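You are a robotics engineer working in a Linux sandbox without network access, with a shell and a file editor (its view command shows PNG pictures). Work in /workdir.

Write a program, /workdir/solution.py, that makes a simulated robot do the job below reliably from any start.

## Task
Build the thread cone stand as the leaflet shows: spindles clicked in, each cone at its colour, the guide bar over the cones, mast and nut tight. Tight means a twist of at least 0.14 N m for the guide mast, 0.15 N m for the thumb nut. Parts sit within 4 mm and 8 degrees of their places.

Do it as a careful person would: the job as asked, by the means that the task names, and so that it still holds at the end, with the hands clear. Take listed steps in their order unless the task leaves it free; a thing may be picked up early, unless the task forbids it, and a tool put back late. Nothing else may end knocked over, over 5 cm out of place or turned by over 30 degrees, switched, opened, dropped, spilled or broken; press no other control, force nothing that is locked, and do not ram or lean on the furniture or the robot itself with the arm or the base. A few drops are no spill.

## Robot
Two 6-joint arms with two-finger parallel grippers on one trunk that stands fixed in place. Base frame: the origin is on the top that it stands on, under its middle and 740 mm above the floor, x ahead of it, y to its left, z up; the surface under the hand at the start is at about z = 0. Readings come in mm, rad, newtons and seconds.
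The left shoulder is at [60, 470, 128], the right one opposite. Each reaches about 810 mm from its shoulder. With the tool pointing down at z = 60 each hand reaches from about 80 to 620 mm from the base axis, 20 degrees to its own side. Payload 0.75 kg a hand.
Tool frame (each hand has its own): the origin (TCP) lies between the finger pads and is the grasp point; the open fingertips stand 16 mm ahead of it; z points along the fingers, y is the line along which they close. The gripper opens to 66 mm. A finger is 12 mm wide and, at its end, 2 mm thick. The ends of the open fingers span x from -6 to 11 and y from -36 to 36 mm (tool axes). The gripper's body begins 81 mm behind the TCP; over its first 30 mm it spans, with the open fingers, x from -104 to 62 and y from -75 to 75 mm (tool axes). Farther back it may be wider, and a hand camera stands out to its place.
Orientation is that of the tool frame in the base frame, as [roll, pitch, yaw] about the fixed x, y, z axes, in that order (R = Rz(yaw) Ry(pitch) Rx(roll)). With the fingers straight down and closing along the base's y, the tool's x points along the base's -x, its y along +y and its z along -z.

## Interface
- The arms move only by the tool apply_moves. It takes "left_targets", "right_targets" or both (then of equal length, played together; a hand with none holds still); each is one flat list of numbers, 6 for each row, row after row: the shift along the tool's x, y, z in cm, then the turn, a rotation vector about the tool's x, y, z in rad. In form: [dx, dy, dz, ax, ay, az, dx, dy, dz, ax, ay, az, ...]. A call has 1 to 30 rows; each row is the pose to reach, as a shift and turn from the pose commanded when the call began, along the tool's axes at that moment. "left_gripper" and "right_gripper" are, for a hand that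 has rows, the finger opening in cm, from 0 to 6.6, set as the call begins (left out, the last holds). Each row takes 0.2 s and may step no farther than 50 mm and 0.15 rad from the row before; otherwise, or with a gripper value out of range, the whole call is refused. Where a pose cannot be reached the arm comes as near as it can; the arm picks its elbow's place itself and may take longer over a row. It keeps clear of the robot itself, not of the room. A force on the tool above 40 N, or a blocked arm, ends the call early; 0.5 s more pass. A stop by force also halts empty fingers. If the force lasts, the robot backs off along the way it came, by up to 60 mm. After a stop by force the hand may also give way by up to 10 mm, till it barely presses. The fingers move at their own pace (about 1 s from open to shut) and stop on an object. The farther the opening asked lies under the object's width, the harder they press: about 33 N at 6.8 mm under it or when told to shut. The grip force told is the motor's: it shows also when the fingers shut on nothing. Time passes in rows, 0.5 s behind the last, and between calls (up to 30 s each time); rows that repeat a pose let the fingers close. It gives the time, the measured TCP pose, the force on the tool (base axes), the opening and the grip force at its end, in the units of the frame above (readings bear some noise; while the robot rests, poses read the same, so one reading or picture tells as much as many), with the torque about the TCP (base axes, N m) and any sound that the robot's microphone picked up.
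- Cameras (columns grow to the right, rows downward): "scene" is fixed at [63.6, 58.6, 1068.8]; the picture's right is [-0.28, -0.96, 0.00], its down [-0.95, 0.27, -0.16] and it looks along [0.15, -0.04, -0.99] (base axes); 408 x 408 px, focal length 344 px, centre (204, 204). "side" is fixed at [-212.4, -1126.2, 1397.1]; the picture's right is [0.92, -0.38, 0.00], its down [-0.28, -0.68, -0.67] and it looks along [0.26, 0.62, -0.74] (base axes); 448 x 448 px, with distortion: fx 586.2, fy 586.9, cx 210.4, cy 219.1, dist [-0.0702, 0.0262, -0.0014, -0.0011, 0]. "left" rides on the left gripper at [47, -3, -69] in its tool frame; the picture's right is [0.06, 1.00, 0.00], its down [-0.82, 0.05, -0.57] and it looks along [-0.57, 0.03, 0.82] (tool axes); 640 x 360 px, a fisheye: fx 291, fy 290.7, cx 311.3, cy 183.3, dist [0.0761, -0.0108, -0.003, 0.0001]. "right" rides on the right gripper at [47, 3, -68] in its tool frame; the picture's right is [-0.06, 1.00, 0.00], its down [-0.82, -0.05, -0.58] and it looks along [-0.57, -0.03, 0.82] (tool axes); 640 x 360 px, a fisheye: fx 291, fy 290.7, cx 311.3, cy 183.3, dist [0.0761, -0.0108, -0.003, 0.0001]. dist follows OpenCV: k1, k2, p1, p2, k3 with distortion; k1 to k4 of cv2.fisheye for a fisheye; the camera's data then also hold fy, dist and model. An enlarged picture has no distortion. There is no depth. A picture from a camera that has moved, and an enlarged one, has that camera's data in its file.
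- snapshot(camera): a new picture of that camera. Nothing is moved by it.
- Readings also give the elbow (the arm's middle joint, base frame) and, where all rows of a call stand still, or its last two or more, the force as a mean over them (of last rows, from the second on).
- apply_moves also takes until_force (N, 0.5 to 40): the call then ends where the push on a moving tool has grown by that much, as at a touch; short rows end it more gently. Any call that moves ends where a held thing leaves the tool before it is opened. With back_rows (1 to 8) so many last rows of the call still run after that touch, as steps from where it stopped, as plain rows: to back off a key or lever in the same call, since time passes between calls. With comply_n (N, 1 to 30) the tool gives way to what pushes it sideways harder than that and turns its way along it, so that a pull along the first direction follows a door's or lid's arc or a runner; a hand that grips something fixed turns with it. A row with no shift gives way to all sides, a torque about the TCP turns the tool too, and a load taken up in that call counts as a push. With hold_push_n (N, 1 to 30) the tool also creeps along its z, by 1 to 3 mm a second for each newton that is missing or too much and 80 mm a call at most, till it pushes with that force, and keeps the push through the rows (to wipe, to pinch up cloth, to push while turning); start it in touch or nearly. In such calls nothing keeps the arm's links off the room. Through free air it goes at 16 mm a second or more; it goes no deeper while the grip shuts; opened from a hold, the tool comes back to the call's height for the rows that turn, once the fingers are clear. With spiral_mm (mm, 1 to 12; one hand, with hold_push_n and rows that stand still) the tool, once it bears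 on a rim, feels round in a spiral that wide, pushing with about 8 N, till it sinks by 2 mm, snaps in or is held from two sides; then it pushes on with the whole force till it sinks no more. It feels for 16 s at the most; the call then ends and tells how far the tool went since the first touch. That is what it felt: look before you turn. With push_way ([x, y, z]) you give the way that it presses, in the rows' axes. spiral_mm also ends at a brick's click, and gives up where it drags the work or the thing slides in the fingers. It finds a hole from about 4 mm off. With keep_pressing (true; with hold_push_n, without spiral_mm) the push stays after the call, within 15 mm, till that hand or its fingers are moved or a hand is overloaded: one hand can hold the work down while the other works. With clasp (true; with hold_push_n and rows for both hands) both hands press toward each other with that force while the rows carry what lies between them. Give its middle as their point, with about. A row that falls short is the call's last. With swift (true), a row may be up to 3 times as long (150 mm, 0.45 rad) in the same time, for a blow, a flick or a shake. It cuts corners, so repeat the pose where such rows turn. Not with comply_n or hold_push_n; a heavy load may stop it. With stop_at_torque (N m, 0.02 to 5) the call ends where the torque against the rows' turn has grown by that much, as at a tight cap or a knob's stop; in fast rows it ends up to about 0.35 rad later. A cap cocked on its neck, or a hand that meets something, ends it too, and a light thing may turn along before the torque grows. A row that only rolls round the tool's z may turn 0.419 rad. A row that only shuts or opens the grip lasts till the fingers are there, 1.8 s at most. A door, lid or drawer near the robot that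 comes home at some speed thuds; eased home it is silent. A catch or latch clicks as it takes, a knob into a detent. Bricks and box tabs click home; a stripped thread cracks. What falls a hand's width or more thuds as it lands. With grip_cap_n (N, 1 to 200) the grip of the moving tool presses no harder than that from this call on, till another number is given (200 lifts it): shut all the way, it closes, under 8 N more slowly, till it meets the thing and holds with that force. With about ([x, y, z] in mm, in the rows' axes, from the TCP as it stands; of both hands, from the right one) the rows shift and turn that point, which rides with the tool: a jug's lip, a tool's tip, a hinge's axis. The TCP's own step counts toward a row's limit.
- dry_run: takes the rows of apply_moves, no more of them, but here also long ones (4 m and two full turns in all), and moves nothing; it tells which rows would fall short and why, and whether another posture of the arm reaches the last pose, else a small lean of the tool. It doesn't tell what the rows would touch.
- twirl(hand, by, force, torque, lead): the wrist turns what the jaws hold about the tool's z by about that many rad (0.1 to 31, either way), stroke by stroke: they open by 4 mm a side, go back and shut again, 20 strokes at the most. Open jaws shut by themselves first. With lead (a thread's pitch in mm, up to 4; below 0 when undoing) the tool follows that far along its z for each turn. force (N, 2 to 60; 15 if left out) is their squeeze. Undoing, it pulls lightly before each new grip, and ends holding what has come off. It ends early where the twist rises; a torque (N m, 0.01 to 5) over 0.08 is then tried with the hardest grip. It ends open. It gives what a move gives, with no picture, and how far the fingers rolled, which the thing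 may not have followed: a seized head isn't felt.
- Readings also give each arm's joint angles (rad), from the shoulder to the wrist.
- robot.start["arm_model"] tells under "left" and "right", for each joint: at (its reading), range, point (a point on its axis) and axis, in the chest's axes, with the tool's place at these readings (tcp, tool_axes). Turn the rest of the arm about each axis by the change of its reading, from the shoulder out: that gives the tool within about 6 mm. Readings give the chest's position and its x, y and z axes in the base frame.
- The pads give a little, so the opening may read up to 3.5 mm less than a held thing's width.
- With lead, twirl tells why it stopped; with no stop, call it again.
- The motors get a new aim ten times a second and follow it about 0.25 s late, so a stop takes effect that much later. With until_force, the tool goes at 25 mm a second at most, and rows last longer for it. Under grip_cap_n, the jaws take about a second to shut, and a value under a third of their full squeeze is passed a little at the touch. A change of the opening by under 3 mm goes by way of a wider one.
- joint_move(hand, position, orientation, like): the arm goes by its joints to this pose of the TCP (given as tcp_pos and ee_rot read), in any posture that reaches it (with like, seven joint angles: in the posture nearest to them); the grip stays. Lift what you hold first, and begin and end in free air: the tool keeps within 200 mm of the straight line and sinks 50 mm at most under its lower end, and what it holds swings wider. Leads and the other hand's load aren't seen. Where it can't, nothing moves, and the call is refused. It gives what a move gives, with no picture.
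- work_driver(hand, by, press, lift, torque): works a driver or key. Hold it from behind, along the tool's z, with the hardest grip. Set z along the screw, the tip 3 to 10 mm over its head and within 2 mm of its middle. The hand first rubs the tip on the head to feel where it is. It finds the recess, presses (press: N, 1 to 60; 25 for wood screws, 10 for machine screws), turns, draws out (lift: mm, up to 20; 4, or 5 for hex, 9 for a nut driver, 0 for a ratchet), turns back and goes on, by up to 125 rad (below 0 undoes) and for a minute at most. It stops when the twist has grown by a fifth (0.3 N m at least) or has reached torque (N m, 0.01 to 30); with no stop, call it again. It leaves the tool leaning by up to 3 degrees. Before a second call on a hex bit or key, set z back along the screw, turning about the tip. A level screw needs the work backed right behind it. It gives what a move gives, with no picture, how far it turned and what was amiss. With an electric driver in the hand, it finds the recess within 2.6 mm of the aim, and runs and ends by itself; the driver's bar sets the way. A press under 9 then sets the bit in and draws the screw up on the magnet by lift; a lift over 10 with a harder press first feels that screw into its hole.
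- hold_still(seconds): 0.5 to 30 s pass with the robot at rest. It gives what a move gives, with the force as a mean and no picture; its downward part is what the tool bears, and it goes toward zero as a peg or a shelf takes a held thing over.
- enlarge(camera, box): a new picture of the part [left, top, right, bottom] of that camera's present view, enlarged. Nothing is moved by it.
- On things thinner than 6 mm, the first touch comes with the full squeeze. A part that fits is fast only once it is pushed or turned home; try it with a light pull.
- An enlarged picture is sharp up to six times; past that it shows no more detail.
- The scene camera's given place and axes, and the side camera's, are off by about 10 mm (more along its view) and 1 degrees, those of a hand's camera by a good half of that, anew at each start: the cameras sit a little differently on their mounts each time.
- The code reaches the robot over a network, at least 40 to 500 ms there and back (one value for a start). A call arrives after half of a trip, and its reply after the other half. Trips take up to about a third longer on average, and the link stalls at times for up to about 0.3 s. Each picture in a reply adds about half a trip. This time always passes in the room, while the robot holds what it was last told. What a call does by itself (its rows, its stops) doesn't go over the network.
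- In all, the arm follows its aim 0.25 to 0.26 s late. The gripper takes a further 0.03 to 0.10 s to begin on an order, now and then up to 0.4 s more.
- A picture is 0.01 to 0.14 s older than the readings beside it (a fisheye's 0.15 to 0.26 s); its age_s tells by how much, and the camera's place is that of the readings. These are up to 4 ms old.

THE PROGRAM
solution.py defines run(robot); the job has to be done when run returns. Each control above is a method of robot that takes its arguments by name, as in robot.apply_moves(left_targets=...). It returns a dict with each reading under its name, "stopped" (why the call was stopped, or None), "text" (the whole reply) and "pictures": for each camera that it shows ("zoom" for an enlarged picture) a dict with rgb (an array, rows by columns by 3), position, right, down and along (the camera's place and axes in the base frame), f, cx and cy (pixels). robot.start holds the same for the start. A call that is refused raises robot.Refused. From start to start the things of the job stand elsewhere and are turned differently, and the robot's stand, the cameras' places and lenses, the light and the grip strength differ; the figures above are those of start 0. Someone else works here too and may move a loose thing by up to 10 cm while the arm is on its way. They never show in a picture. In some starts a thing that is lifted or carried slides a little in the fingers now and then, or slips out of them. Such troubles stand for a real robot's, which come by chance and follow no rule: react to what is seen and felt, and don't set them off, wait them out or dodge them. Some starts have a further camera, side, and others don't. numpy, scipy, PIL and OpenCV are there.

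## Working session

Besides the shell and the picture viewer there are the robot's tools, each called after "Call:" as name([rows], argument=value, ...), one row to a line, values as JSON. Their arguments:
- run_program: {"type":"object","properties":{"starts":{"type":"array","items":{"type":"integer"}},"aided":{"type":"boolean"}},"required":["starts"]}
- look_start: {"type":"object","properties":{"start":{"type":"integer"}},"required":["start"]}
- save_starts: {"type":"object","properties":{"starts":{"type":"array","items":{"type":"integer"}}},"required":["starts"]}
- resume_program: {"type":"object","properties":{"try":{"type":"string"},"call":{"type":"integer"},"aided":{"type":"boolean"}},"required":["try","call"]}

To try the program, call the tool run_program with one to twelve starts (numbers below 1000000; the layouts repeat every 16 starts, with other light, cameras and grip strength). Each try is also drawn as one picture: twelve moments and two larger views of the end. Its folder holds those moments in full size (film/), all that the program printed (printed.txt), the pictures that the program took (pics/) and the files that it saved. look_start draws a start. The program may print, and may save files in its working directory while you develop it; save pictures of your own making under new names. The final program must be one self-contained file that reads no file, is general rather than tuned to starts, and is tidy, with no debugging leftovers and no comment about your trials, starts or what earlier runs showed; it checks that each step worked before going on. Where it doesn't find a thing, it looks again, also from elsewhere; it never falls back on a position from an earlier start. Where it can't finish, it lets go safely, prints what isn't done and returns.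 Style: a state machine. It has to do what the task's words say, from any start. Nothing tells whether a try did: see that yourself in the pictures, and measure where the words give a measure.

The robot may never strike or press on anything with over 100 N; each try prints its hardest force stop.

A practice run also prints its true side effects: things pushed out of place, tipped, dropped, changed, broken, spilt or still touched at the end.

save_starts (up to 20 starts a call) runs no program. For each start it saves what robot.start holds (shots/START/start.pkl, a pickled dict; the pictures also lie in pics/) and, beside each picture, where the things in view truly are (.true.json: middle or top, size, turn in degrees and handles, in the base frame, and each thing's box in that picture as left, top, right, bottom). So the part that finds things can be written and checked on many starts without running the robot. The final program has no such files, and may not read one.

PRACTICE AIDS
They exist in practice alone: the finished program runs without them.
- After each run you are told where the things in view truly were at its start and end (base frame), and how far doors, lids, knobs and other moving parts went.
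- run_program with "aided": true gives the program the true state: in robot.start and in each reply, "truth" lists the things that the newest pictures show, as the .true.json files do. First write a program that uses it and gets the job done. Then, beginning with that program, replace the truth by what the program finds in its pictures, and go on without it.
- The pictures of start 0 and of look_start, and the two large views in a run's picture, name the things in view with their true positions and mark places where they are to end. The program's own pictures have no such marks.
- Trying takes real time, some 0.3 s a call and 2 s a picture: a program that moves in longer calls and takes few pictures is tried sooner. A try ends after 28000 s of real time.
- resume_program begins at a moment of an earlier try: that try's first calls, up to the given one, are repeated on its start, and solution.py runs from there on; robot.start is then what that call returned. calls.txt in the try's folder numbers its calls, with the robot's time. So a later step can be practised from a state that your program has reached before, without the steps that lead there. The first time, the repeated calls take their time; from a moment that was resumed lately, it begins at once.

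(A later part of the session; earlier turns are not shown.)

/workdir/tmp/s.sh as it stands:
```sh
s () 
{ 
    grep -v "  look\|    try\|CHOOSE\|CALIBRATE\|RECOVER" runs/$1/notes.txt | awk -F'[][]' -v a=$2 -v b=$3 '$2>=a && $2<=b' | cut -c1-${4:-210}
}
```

```bash
cd /workdir/dev; OMP_NUM_THREADS=1 N=4 S=440 timeout 100 python vw.py 030_start64 365-369 378-381 434-437 445-446; cd ..; for r in runs/030_* runs/027_*; do grep -h "^\[[0-9]*\] PICK\|  feed\|  lower" $r/notes.txt | awk -v r=$r '/PICK/{k=$6" "$7" "$8; a=$0; sub(/.*real [0-9]* /,"",a)} /feed/{if(k~/adapter/){n=split($0,f," "); printf "%s %s | %s %s |",substr(r,6),a,f[n-1],f[n]; p=1}} /lower/{if(p){print $4; p=0}}'; done | awk '{print}' | sed 's/adapter -> adapter at//; s/h=23//' | awk -F'|' '{split($3,g,","); if (g[3]+0>30 || $2~/si.*si/) print}'
```

```text
030_start51 left  -50 mm  lean=60 | si-0.1,-50.0,92.3(F1) si-0.1,-49.8,87.5(F1) |gl-0.0,-49.3,25.0
030_start52 left  -50 mm  lean=30 | si0.6,-50.3,92.3(F0) si0.6,-49.9,90.7(F2) |gl-0.0,-49.9,28.4
030_start52 left  +50 mm  lean=-30 | si-1.5,50.3,91.1(F4) si-1.2,50.6,86.9(F2) |gl-1.1,50.0,28.3
030_start52 left  +118 mm  lean=-15 | si0.1,116.3,91.4(F1) si0.4,116.2,90.2(F7) |gl0.5,117.3,26.8
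030_start53 left  +118 mm  lean=15 | si1.2,117.8,91.1(F-0) si1.1,117.5,90.5(F6) |gl0.5,118.1,27.5
030_start56 left  +50 mm  lean=-30 | si-1.9,50.5,91.3(F5) si-1.4,50.4,90.5(F5) |gl-1.0,50.2,28.1
030_start56 left  +118 mm  lean=15 | si1.1,117.9,91.7(F-0) si1.0,117.8,88.2(F1) |gl0.7,118.2,28.3
030_start56 left  -50 mm  lean=60 | si0.7,-49.4,93.1(F2) si0.6,-49.2,90.7(F2) |gl-0.1,-49.1,25.7
030_start57 right  -118 mm  lean=15 | si0.3,-116.6,91.4(F2) si0.2,-116.7,86.9(F2) |gl-0.2,-117.5,27.4
030_start57 left  +50 mm  lean=-30 | st-0.4,50.5,97.9 si-0.0,49.6,90.6(F-1) |gl1.0,36.1,74.2
030_start57 left  +50 mm  lean=30 | st-1.1,50.6,102.1 si-0.2,50.7,90.0(F1) |gl2.0,46.4,57.0
030_start61 right  -50 mm  lean=30 | si0.2,-49.4,91.7(F-0) si0.2,-49.3,88.9(F1) |gl0.5,-50.3,27.1
030_start63 right  -118 mm  lean=30 | si-0.5,-117.2,91.3(F2) si-0.5,-117.9,87.3(F0) |gl0.0,-118.2,28.2
030_start63 left  +118 mm  lean=15 | si0.9,116.1,92.9(F2) si1.1,116.2,92.7(F4) |030_start63 left adapter -> adapter at +118 mm h=23 lean=15 | st-0.0,118.6,97.2 si0.1,119.8,90.3(F2) |gl0.7,119.3,27.5
030_start64 left  +50 mm  lean=-30 | si1.4,49.7,91.4(F0) si1.0,49.4,90.9(F5) |gl1.3,34.3,70.9
030_start64 left  +50 mm  lean=30 | si0.6,49.4,91.3(F1) si0.7,49.4,90.9(F5) |si0.7,49.4,90.9(F5)
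030_start64 left  +50 mm  lean=30 | gl0.7,50.7,100.4 si0.5,51.0,89.1(F-2) |gl0.3,47.3,55.7
030_start65 left  +50 mm  lean=-30 | si-2.2,50.9,91.2(F3) si-1.9,50.7,90.9(F4) |gl-0.4,50.8,28.1
027_start44 right  -118 mm  lean=15 | si0.1,-117.1,91.4(F1) si0.1,-117.5,87.7(F2) |gl-0.5,-118.4,27.3
027_start45 right  -50 mm  lean=30 | si0.8,-48.0,91.5(F2) si-0.3,-49.0,86.1(F1) |gl-0.2,-49.8,26.8
027_start49 right  -118 mm  lean=30 | si-0.3,-118.0,91.5(F-1) si-0.6,-118.1,86.3(F0) |gl-0.5,-118.6,28.0
027_start49 left  +50 mm  lean=-30 | si-1.2,49.5,91.3(F0) si-0.8,48.9,90.8(F6) |gl-0.3,49.8,28.3
027_start50 right  -50 mm  lean=30 | si0.5,-49.3,91.7(F1) si0.0,-49.3,87.2(F0) |gl0.2,-49.6,27.5
027_start54 left  +118 mm  lean=15 | si2.7,116.2,93.0(F2) si2.9,116.1,93.0(F5) |027_start54 left adapter -> adapter at +118 mm h=23 lean=15 | st-0.5,118.4,97.5 si-0.6,118.4,87.5(F-1) |gl0.9,118.3,27.8
027_start55 left  +118 mm  lean=15 | si1.1,117.3,92.7(F1) si1.2,117.2,91.3(F4) |027_start55 left adapter -> adapter at +118 mm h=23 lean=15 | st0.8,118.1,99.0 si0.1,119.0,91.0(F2) |gl-0.0,118.6,29.2
027_start58 right  -50 mm  lean=45 | si-1.4,-49.6,91.3(F5) si-1.8,-50.0,86.3(F2) |gl-0.6,-50.7,26.5
027_start58 left  +118 mm  lean=15 | si1.6,117.6,91.7(F0) si1.2,117.3,90.8(F5) |gl0.5,117.8,26.7
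```

View /workdir/tmp/a.png

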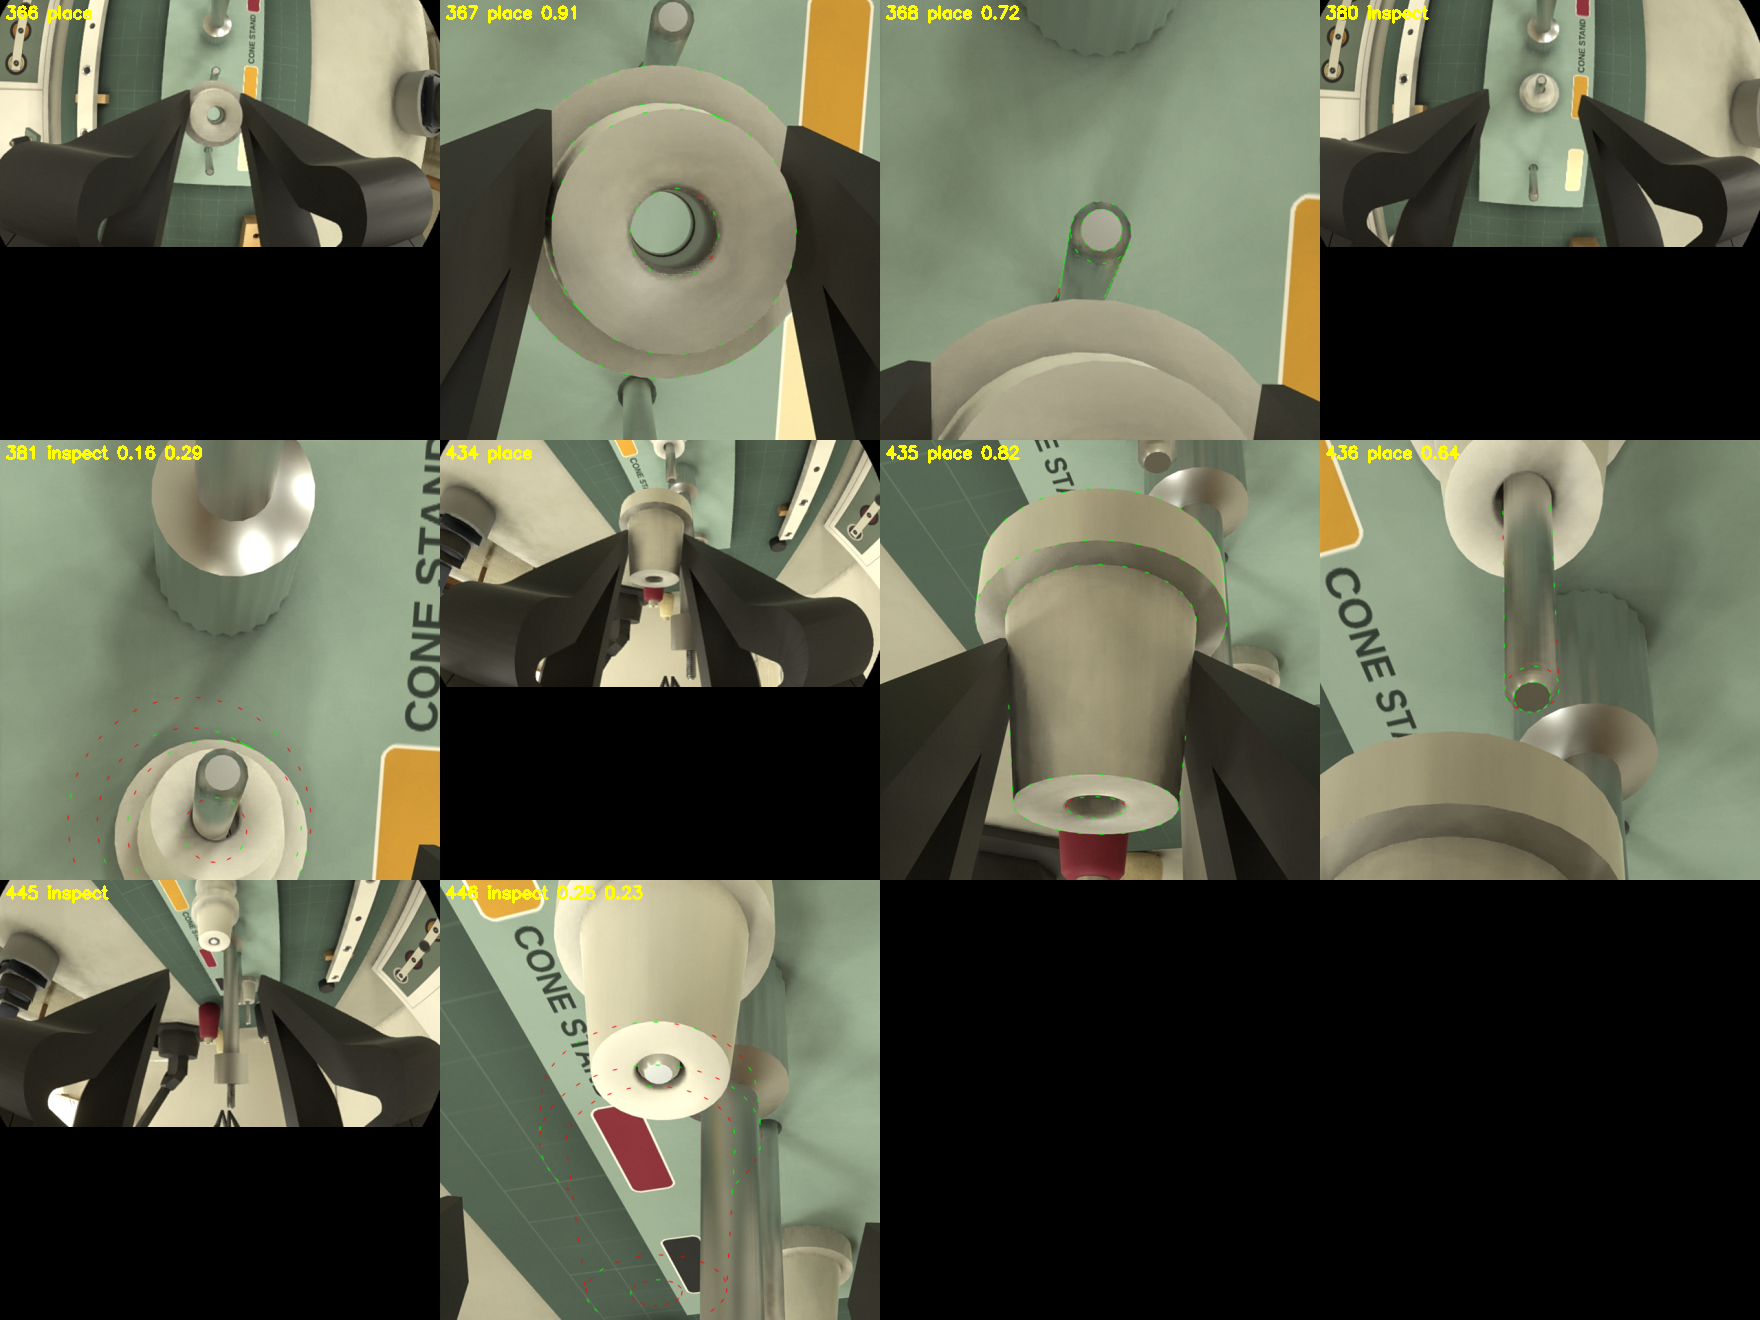

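```bash
cd /workdir; . tmp/s.sh; s 030_start53 462 520 230; echo; s 030_start53 596 700 230; echo; s 030_start56 448 500 200; echo; s 030_start65 160 222 200
```

```text
[465]   fit CONE 0.47 moved [ 0.9  0.1 -0.2] [-0.  -0.6 -0. ] at [  0.2 117.  113.8] [-0.4  0.1] sd [0.14, 0.12, 0.17]
[475]   feed True gl-2.2,117.6,97.1 st-0.9,118.0,97.1 si0.6,119.1,91.8(F-1) si0.7,119.2,86.8(F0) 
[481]   lower  si0.7,119.2,86.8(F0) gl2.6,120.9,41.6 si2.8,121.1,41.7(F9) si3.0,121.2,41.6(F10) 
[481] LET_GO t=865 real 963 
[484] INSPECT t=868 real 966 
[486]   fit CONE 0.44 moved [-1.8 -0.1 -4. ] [0.4 0.  0. ] at [  1.3 121.1  37.7] [-0.4 -0.1] sd [0.12, 0.11, 0.2]
[486] TROUBLE the cream cone does not sit right
[489] SURVEY t=873 real 970 
[505]   stock 1s lost |
[505] PICK t=887 real 989 left cream cone -> cream cone at +118 mm h=56 lean=30
[508]   fit CONE 0.80 moved [-1.6 -1.7 -4.6] [-0.4  0.2 -0. ] at [ -0.4 120.1  33. ] [-0.2  0.3] sd [0.06, 0.07, 0.12]
[511]   settle  gl-2.1,123.2,93.2 st-1.6,122.1,93.5 
[512]   shut 38.6 26.3
[514]   fit CONE 0.68 moved [ 0.6 -0.7  0.1] [-0.3 -0.1 -0. ] at [ -1.2 120.6 105.5] [-0.2  0.3] sd [0.07, 0.08, 0.06]
[514] PLACE t=910 real 1003 
[517]   fit CONE 0.69 moved [-0.1 -0.  -0. ] [0.  0.1 0. ] at [ -0.3 120.1 114.4] [-0.1 -0.8] sd [0.07, 0.08, 0.06]

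[596]   settle  gl110.7,-183.2,27.3 st110.4,-183.3,26.8 
[597]   shut 26.7 26.4
[599]   fit NUT 0.75 moved [-0.1  0.1 -0.7] [-0.4  0.3 -0. ] at [ 110.9 -182.6   39.8] [-0.5  0.3] sd [0.14, 0.1, 0.16]
[599] PLACE t=1027 real 1121 
[602]   fit NUT 0.77 moved [-0.1  0.1  0. ] [ 0.2  0.  -0. ] at [ -1.1  10.2 213.8] [ 0.3 -0.4] sd [0.08, 0.15, 0.16]
[603]   fit MAST 0.85 moved [0. 0. 0.] [-0.1 -0.1 -0. ] at [ 0.  0. 25.] [-0.1  0.1] sd [0.0, 0.0, 0.0]
[610]   feed True gl1.6,-0.7,196.5 st0.8,-0.2,197.0 st-0.6,0.4,197.1 st-0.8,0.2,196.8 st-0.7,0.1,196.9 si-0.2,0.4,189.5(F1) 
[611]   stroke 0.0 si-0.2,0.4,189.5(F1) tw 0.06
[611] LET_GO t=1047 real 1151 
[613] INSPECT t=1050 real 1154 
[615]   fit NUT 0.62 moved [ 0.5 -0.   0.9] [ 1.2 -1.2  0. ] at [  0.7  -0.6 189.2] [-0.4 -0.3] sd [0.09, 0.13, 0.21]
[615] STRAIGHTEN t=1050 real 1156 
[617]   fit BAR 0.56 moved [-0.1 -0.5  0.2] [ 0.1 -0.3 -0. ] at [ -0.1  -0.5 175.2] [-0.3 -0.1] sd [0.06, 0.08, 0.25]
[617] FASTEN t=1050 real 1159 
[622]   settle  gl0.2,0.4,212.0 
[624]   shut 26.7 25.6
[625]   stroke 0.0 gl0.2,0.4,212.0 tw 0.02
[627] INSPECT t=1078 real 1194 
[629]   fit NUT 0.59 moved [ 1.3 -0.   2.7] [0.2 0.3 0. ] at [  1.3  -0.  190.8] [ 0.3 -0.2] sd [0.08, 0.12, 0.25]
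[629] TROUBLE the nut does not sit right
[630] SURVEY t=1080 real 1198 
[643]   stock 0s lost |
[643] PICK t=1086 real 1210 right nut -> nut h=12 lean=0
[646]   fit NUT 0.71 moved [-1.9 -0.1 -1.6] [-0.5 -0.2  0. ] at [ -0.5   0.1 189.3] [0.1 0.3] sd [0.07, 0.12, 0.23]
[648]   settle  gl-0.7,0.4,207.4 
[649]   shut 27.0 26.6
[650]   reply apply_moves None stopped in row 8 (right hand): the held thing left the tool; the commanded 
[650] TROUBLE the right arm was stopped: stopped in row 8 (right hand): the held thing left the tool; the commanded pose is now the measured one
[651] SURVEY t=1106 real 1227 
[665]   stock 0s lost | nut:[317.7 -42.8 188.7],3
[665] INSPECT t=1113 real 1239 
[668]   fit NUT 0.72 moved [-0.3  1.4 -0.3] [ 2.5 -0.6 -0. ] at [ -0.4   0.4 188.4] [0.2 0. ] sd [0.15, 0.21, 0.18]
[668] STRAIGHTEN t=1123 real 1245 
[670]   fit BAR 0.68 moved [-1.   0.1  0.2] [ 0.  -0.1  0. ] at [ -1.    0.1 175.2] [-0.1 -0. ] sd [0.14, 0.16, 0.24]
[670] FASTEN t=1123 real 1249 
[675]   settle  gl-1.1,0.1,212.5 
[677]   shut 26.7 25.9
[678]   stroke 0.0 gl-1.1,0.1,212.5 tw -0.01
[680] INSPECT t=1148 real 1279 
[682]   fit NUT 0.67 moved [ 0.6 -0.6  0.6] [-0.  -0.1  0. ] at [  0.6  -0.6 188. ] [-0.1  0. ] sd [0.08, 0.1, 0.23]
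[682] STRAIGHTEN t=1148 real 1281 
[684]   fit BAR 0.61 moved [-0.1 -0.7  0.1] [-0.  -0.2  0.1] at [ -0.1  -0.7 175.1] [-0.2  0. ] sd [0.05, 0.08, 0.25]
[684] FASTEN t=1148 real 1285 
[690]   settle  gl-0.8,0.1,211.1 
[692]   shut 26.7 25.5
[693]   stroke 0.0 gl-0.8,0.1,211.1 tw 0.02
[695]   MISS [  0.1  12.7 -24.7   0.9  13.9   4.5] [  0.2  14.6  -4.5   3.2   9.8   4.8  -0.    2.4 -12.6  -1.5   0.5  -2.6]
[695] INSPECT t=1180 real 1319 
[697]   fit NUT 0.63 moved [ 0.3 -0.1  0.1] [ 0.1 -0.5 -0. ] at [  0.3  -0.1 187.1] [-0.5 -0.1] sd [0.08, 0.12, 0.24]
[697] STRAIGHTEN t=1180 real 1321 
[699]   fit BAR 0.63 moved [-0.1 -0.8  0.1] [-0.  -0.2 -0. ] at [ -0.1  -0.8 175.1] [-0.2  0. ] sd [0.05, 0.08, 0.25]
[699] FASTEN t=1180 real 1325 

[449] INSPECT t=948 real 981 
[451]   fit CONE 0.64 moved [ 0.2 -0.3 -0.1] [ 0.5 -0.6  0. ] at [ 1.  49.3 32.7] [-0.4  0.1] sd [0.09, 0.05, 0.08]
[451] PICK t=948 real 985 right cream cone -> cream cone at +118 mm h=56 lean=30
[456]   fit CONE 0.81 moved [-0.  -0.7  0.6] [0.3 0.2 0. ] at [ -11.  -383.6    9.8] [ 0.2 -0.5] sd [0.06, 0.07, 0.12]
[458]   settle  gl-10.4,-385.5,71.8 
[459]   shut 37.8 20.7
[461]   fit CONE 0.65 moved [-0.4 -0.2 -0.6] [-0.4 -0.1 -0. ] at [ -10.3 -385.6   37.7] [-0.3  0.2] sd [0.06, 0.07, 0.09]
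[461] PLACE t=971 real 1004 
[462]   reply apply_moves None stopped in row 9 (right hand): the held thing left the tool; the commanded 
[462] TROUBLE the right arm was stopped: stopped in row 9 (right hand): the held thing left the tool; the commanded pose is now the measured one
[464] SURVEY t=979 real 1008 
[476]   stock 5s lost | cream cone:[ 344.6 -445.4  24.3],96
[476] PICK t=986 real 1026 right cream cone -> cream cone at +118 mm h=40 lean=60
[479]   fit CONE 0.78 moved [ 0.4 -0.8  0.1] [ 0.2 -0.   0.1] at [  20.  -419.5   24.4] [  0.4 -57. ] sd [0.05, 0.04, 0.11]
[482]   settle  gl20.8,-464.9,25.0 st20.8,-464.3,24.9 
[483]   shut 41.0 21.5
[485]   fit CONE 0.65 moved [ 0.3 -0.1 -0. ] [ 0.8  0.  -0.1] at [  21.4 -420.7   53.3] [  0.5 -57. ] sd [0.05, 0.04, 0.14]
[485] PLACE t=1012 real 1040 
[490]   fit CONE 0.61 moved [ 0.5  0.  -0. ] [ 0.1 -0.6  0. ] at [ -0.9 116.9 113.8] [-0.3  0.1] sd [0.15, 0.05, 0.04]
[500]   feed True gl-1.3,117.2,93.8 gl-1.9,118.5,96.1 st0.0,118.3,98.1 si-0.0,117.6,88.4(F2) 

[160]   shut 4.7 26.4
[162]   fit SPINDLE 0.64 moved [-0.4  1.4  0.2] [ 1.6  0.  -0. ] at [-62.  219.6  40. ] [ 0.  -1.8] sd [0.07, 0.24, 0.12]
[162] PLACE t=373 real 471 
[167]   fit SPINDLE 0.59 moved [ 0.2 -0.2  0. ] [-0.3 -0.1 -0. ] at [   3.  -115.8   48.6] [-0.4 -0.5] sd [0.2, 0.08, 0.11]
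[172]   feed True gl0.5,-117.1,30.1 st0.2,-117.8,28.7 st1.1,-117.4,28.4 si-0.2,-118.6,21.0(F2) 
[174]   reply apply_moves snap 
[175]   lower  si-0.2,-118.6,21.0(F2) gl0.6,-117.9,16.3 si-0.1,-118.3,13.3(F6) si-0.3,-118.2,13.4(F9) 
[175]   click  si-0.3,-118.2,13.4(F9) 
[175] LET_GO t=395 real 494 
[177] INSPECT t=398 real 497 
[179]   fit SPINDLE 0.69 moved [-1.7  0.5  4.3] [ 0.7 -0.4 -0. ] at [  -1.9 -117.8   17.7] [0.2 0.1] sd [1.29, 0.31, 0.16]
[179] TROUBLE the spindle does not sit right
[181] SURVEY t=403 real 501 
[193]   stock 2s lost |
[193] PICK t=414 real 520 right spindle -> spindle at -118 mm h=54 lean=20
[196]   fit SPINDLE 0.69 moved [ 1.8  0.4 -3.4] [ 0.6 -0.5 -0. ] at [  -0.2 -117.6   14.3] [-0.3 -0.5] sd [0.77, 1.04, 0.75]
[198]   settle  gl-1.3,-118.3,74.6 
[199]   shut 4.7 27.0
[200]   reply apply_moves pop 
[201]   fit SPINDLE 0.81 moved [ 0.2  0.8 -1.4] [-0.3 -0.1  0. ] at [  -1.3 -117.3   40.9] [-0.1 -0. ] sd [0.17, 0.24, 0.4]
[201] PLACE t=437 real 535 
[204]   fit SPINDLE 0.85 moved [-0.   0.1 -0.1] [-0.1  0.2  0. ] at [  -1.3 -118.    46.4] [0.6 0.2] sd [0.15, 0.21, 0.33]
[210]   feed True gl-0.5,-118.2,30.6 st-0.7,-118.0,30.6 st0.6,-116.7,31.8 si0.3,-118.1,23.0(F2) si-0.2,-118.0,19.2(F1) 
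[213]   reply apply_moves snap 
[213]   lower  si-0.2,-118.0,19.2(F1) gl0.2,-117.8,15.2 si0.1,-118.0,13.5(F5) si-0.4,-117.9,12.7(F5) 
[213]   click  si-0.4,-117.9,12.7(F5) 
[213] LET_GO t=452 real 550 
[215] INSPECT t=455 real 552 
[217]   fit SPINDLE 0.84 moved [ 0.4  0.5 -0.8] [ 0.6 -0.6  0. ] at [  -0.  -117.4   11.9] [0.3 0.6] sd [0.68, 1.05, 0.67]
[217] PICK t=455 real 557 left spindle -> spindle at +50 mm h=54 lean=30
[221]   fit SPINDLE 0.58 moved [ 1.2 -0.7 -1.8] [-0.  -0.3  0. ] at [-59.3 351.   11.7] [-0.3  0.2] sd [1.63, 1.28, 0.78]
```

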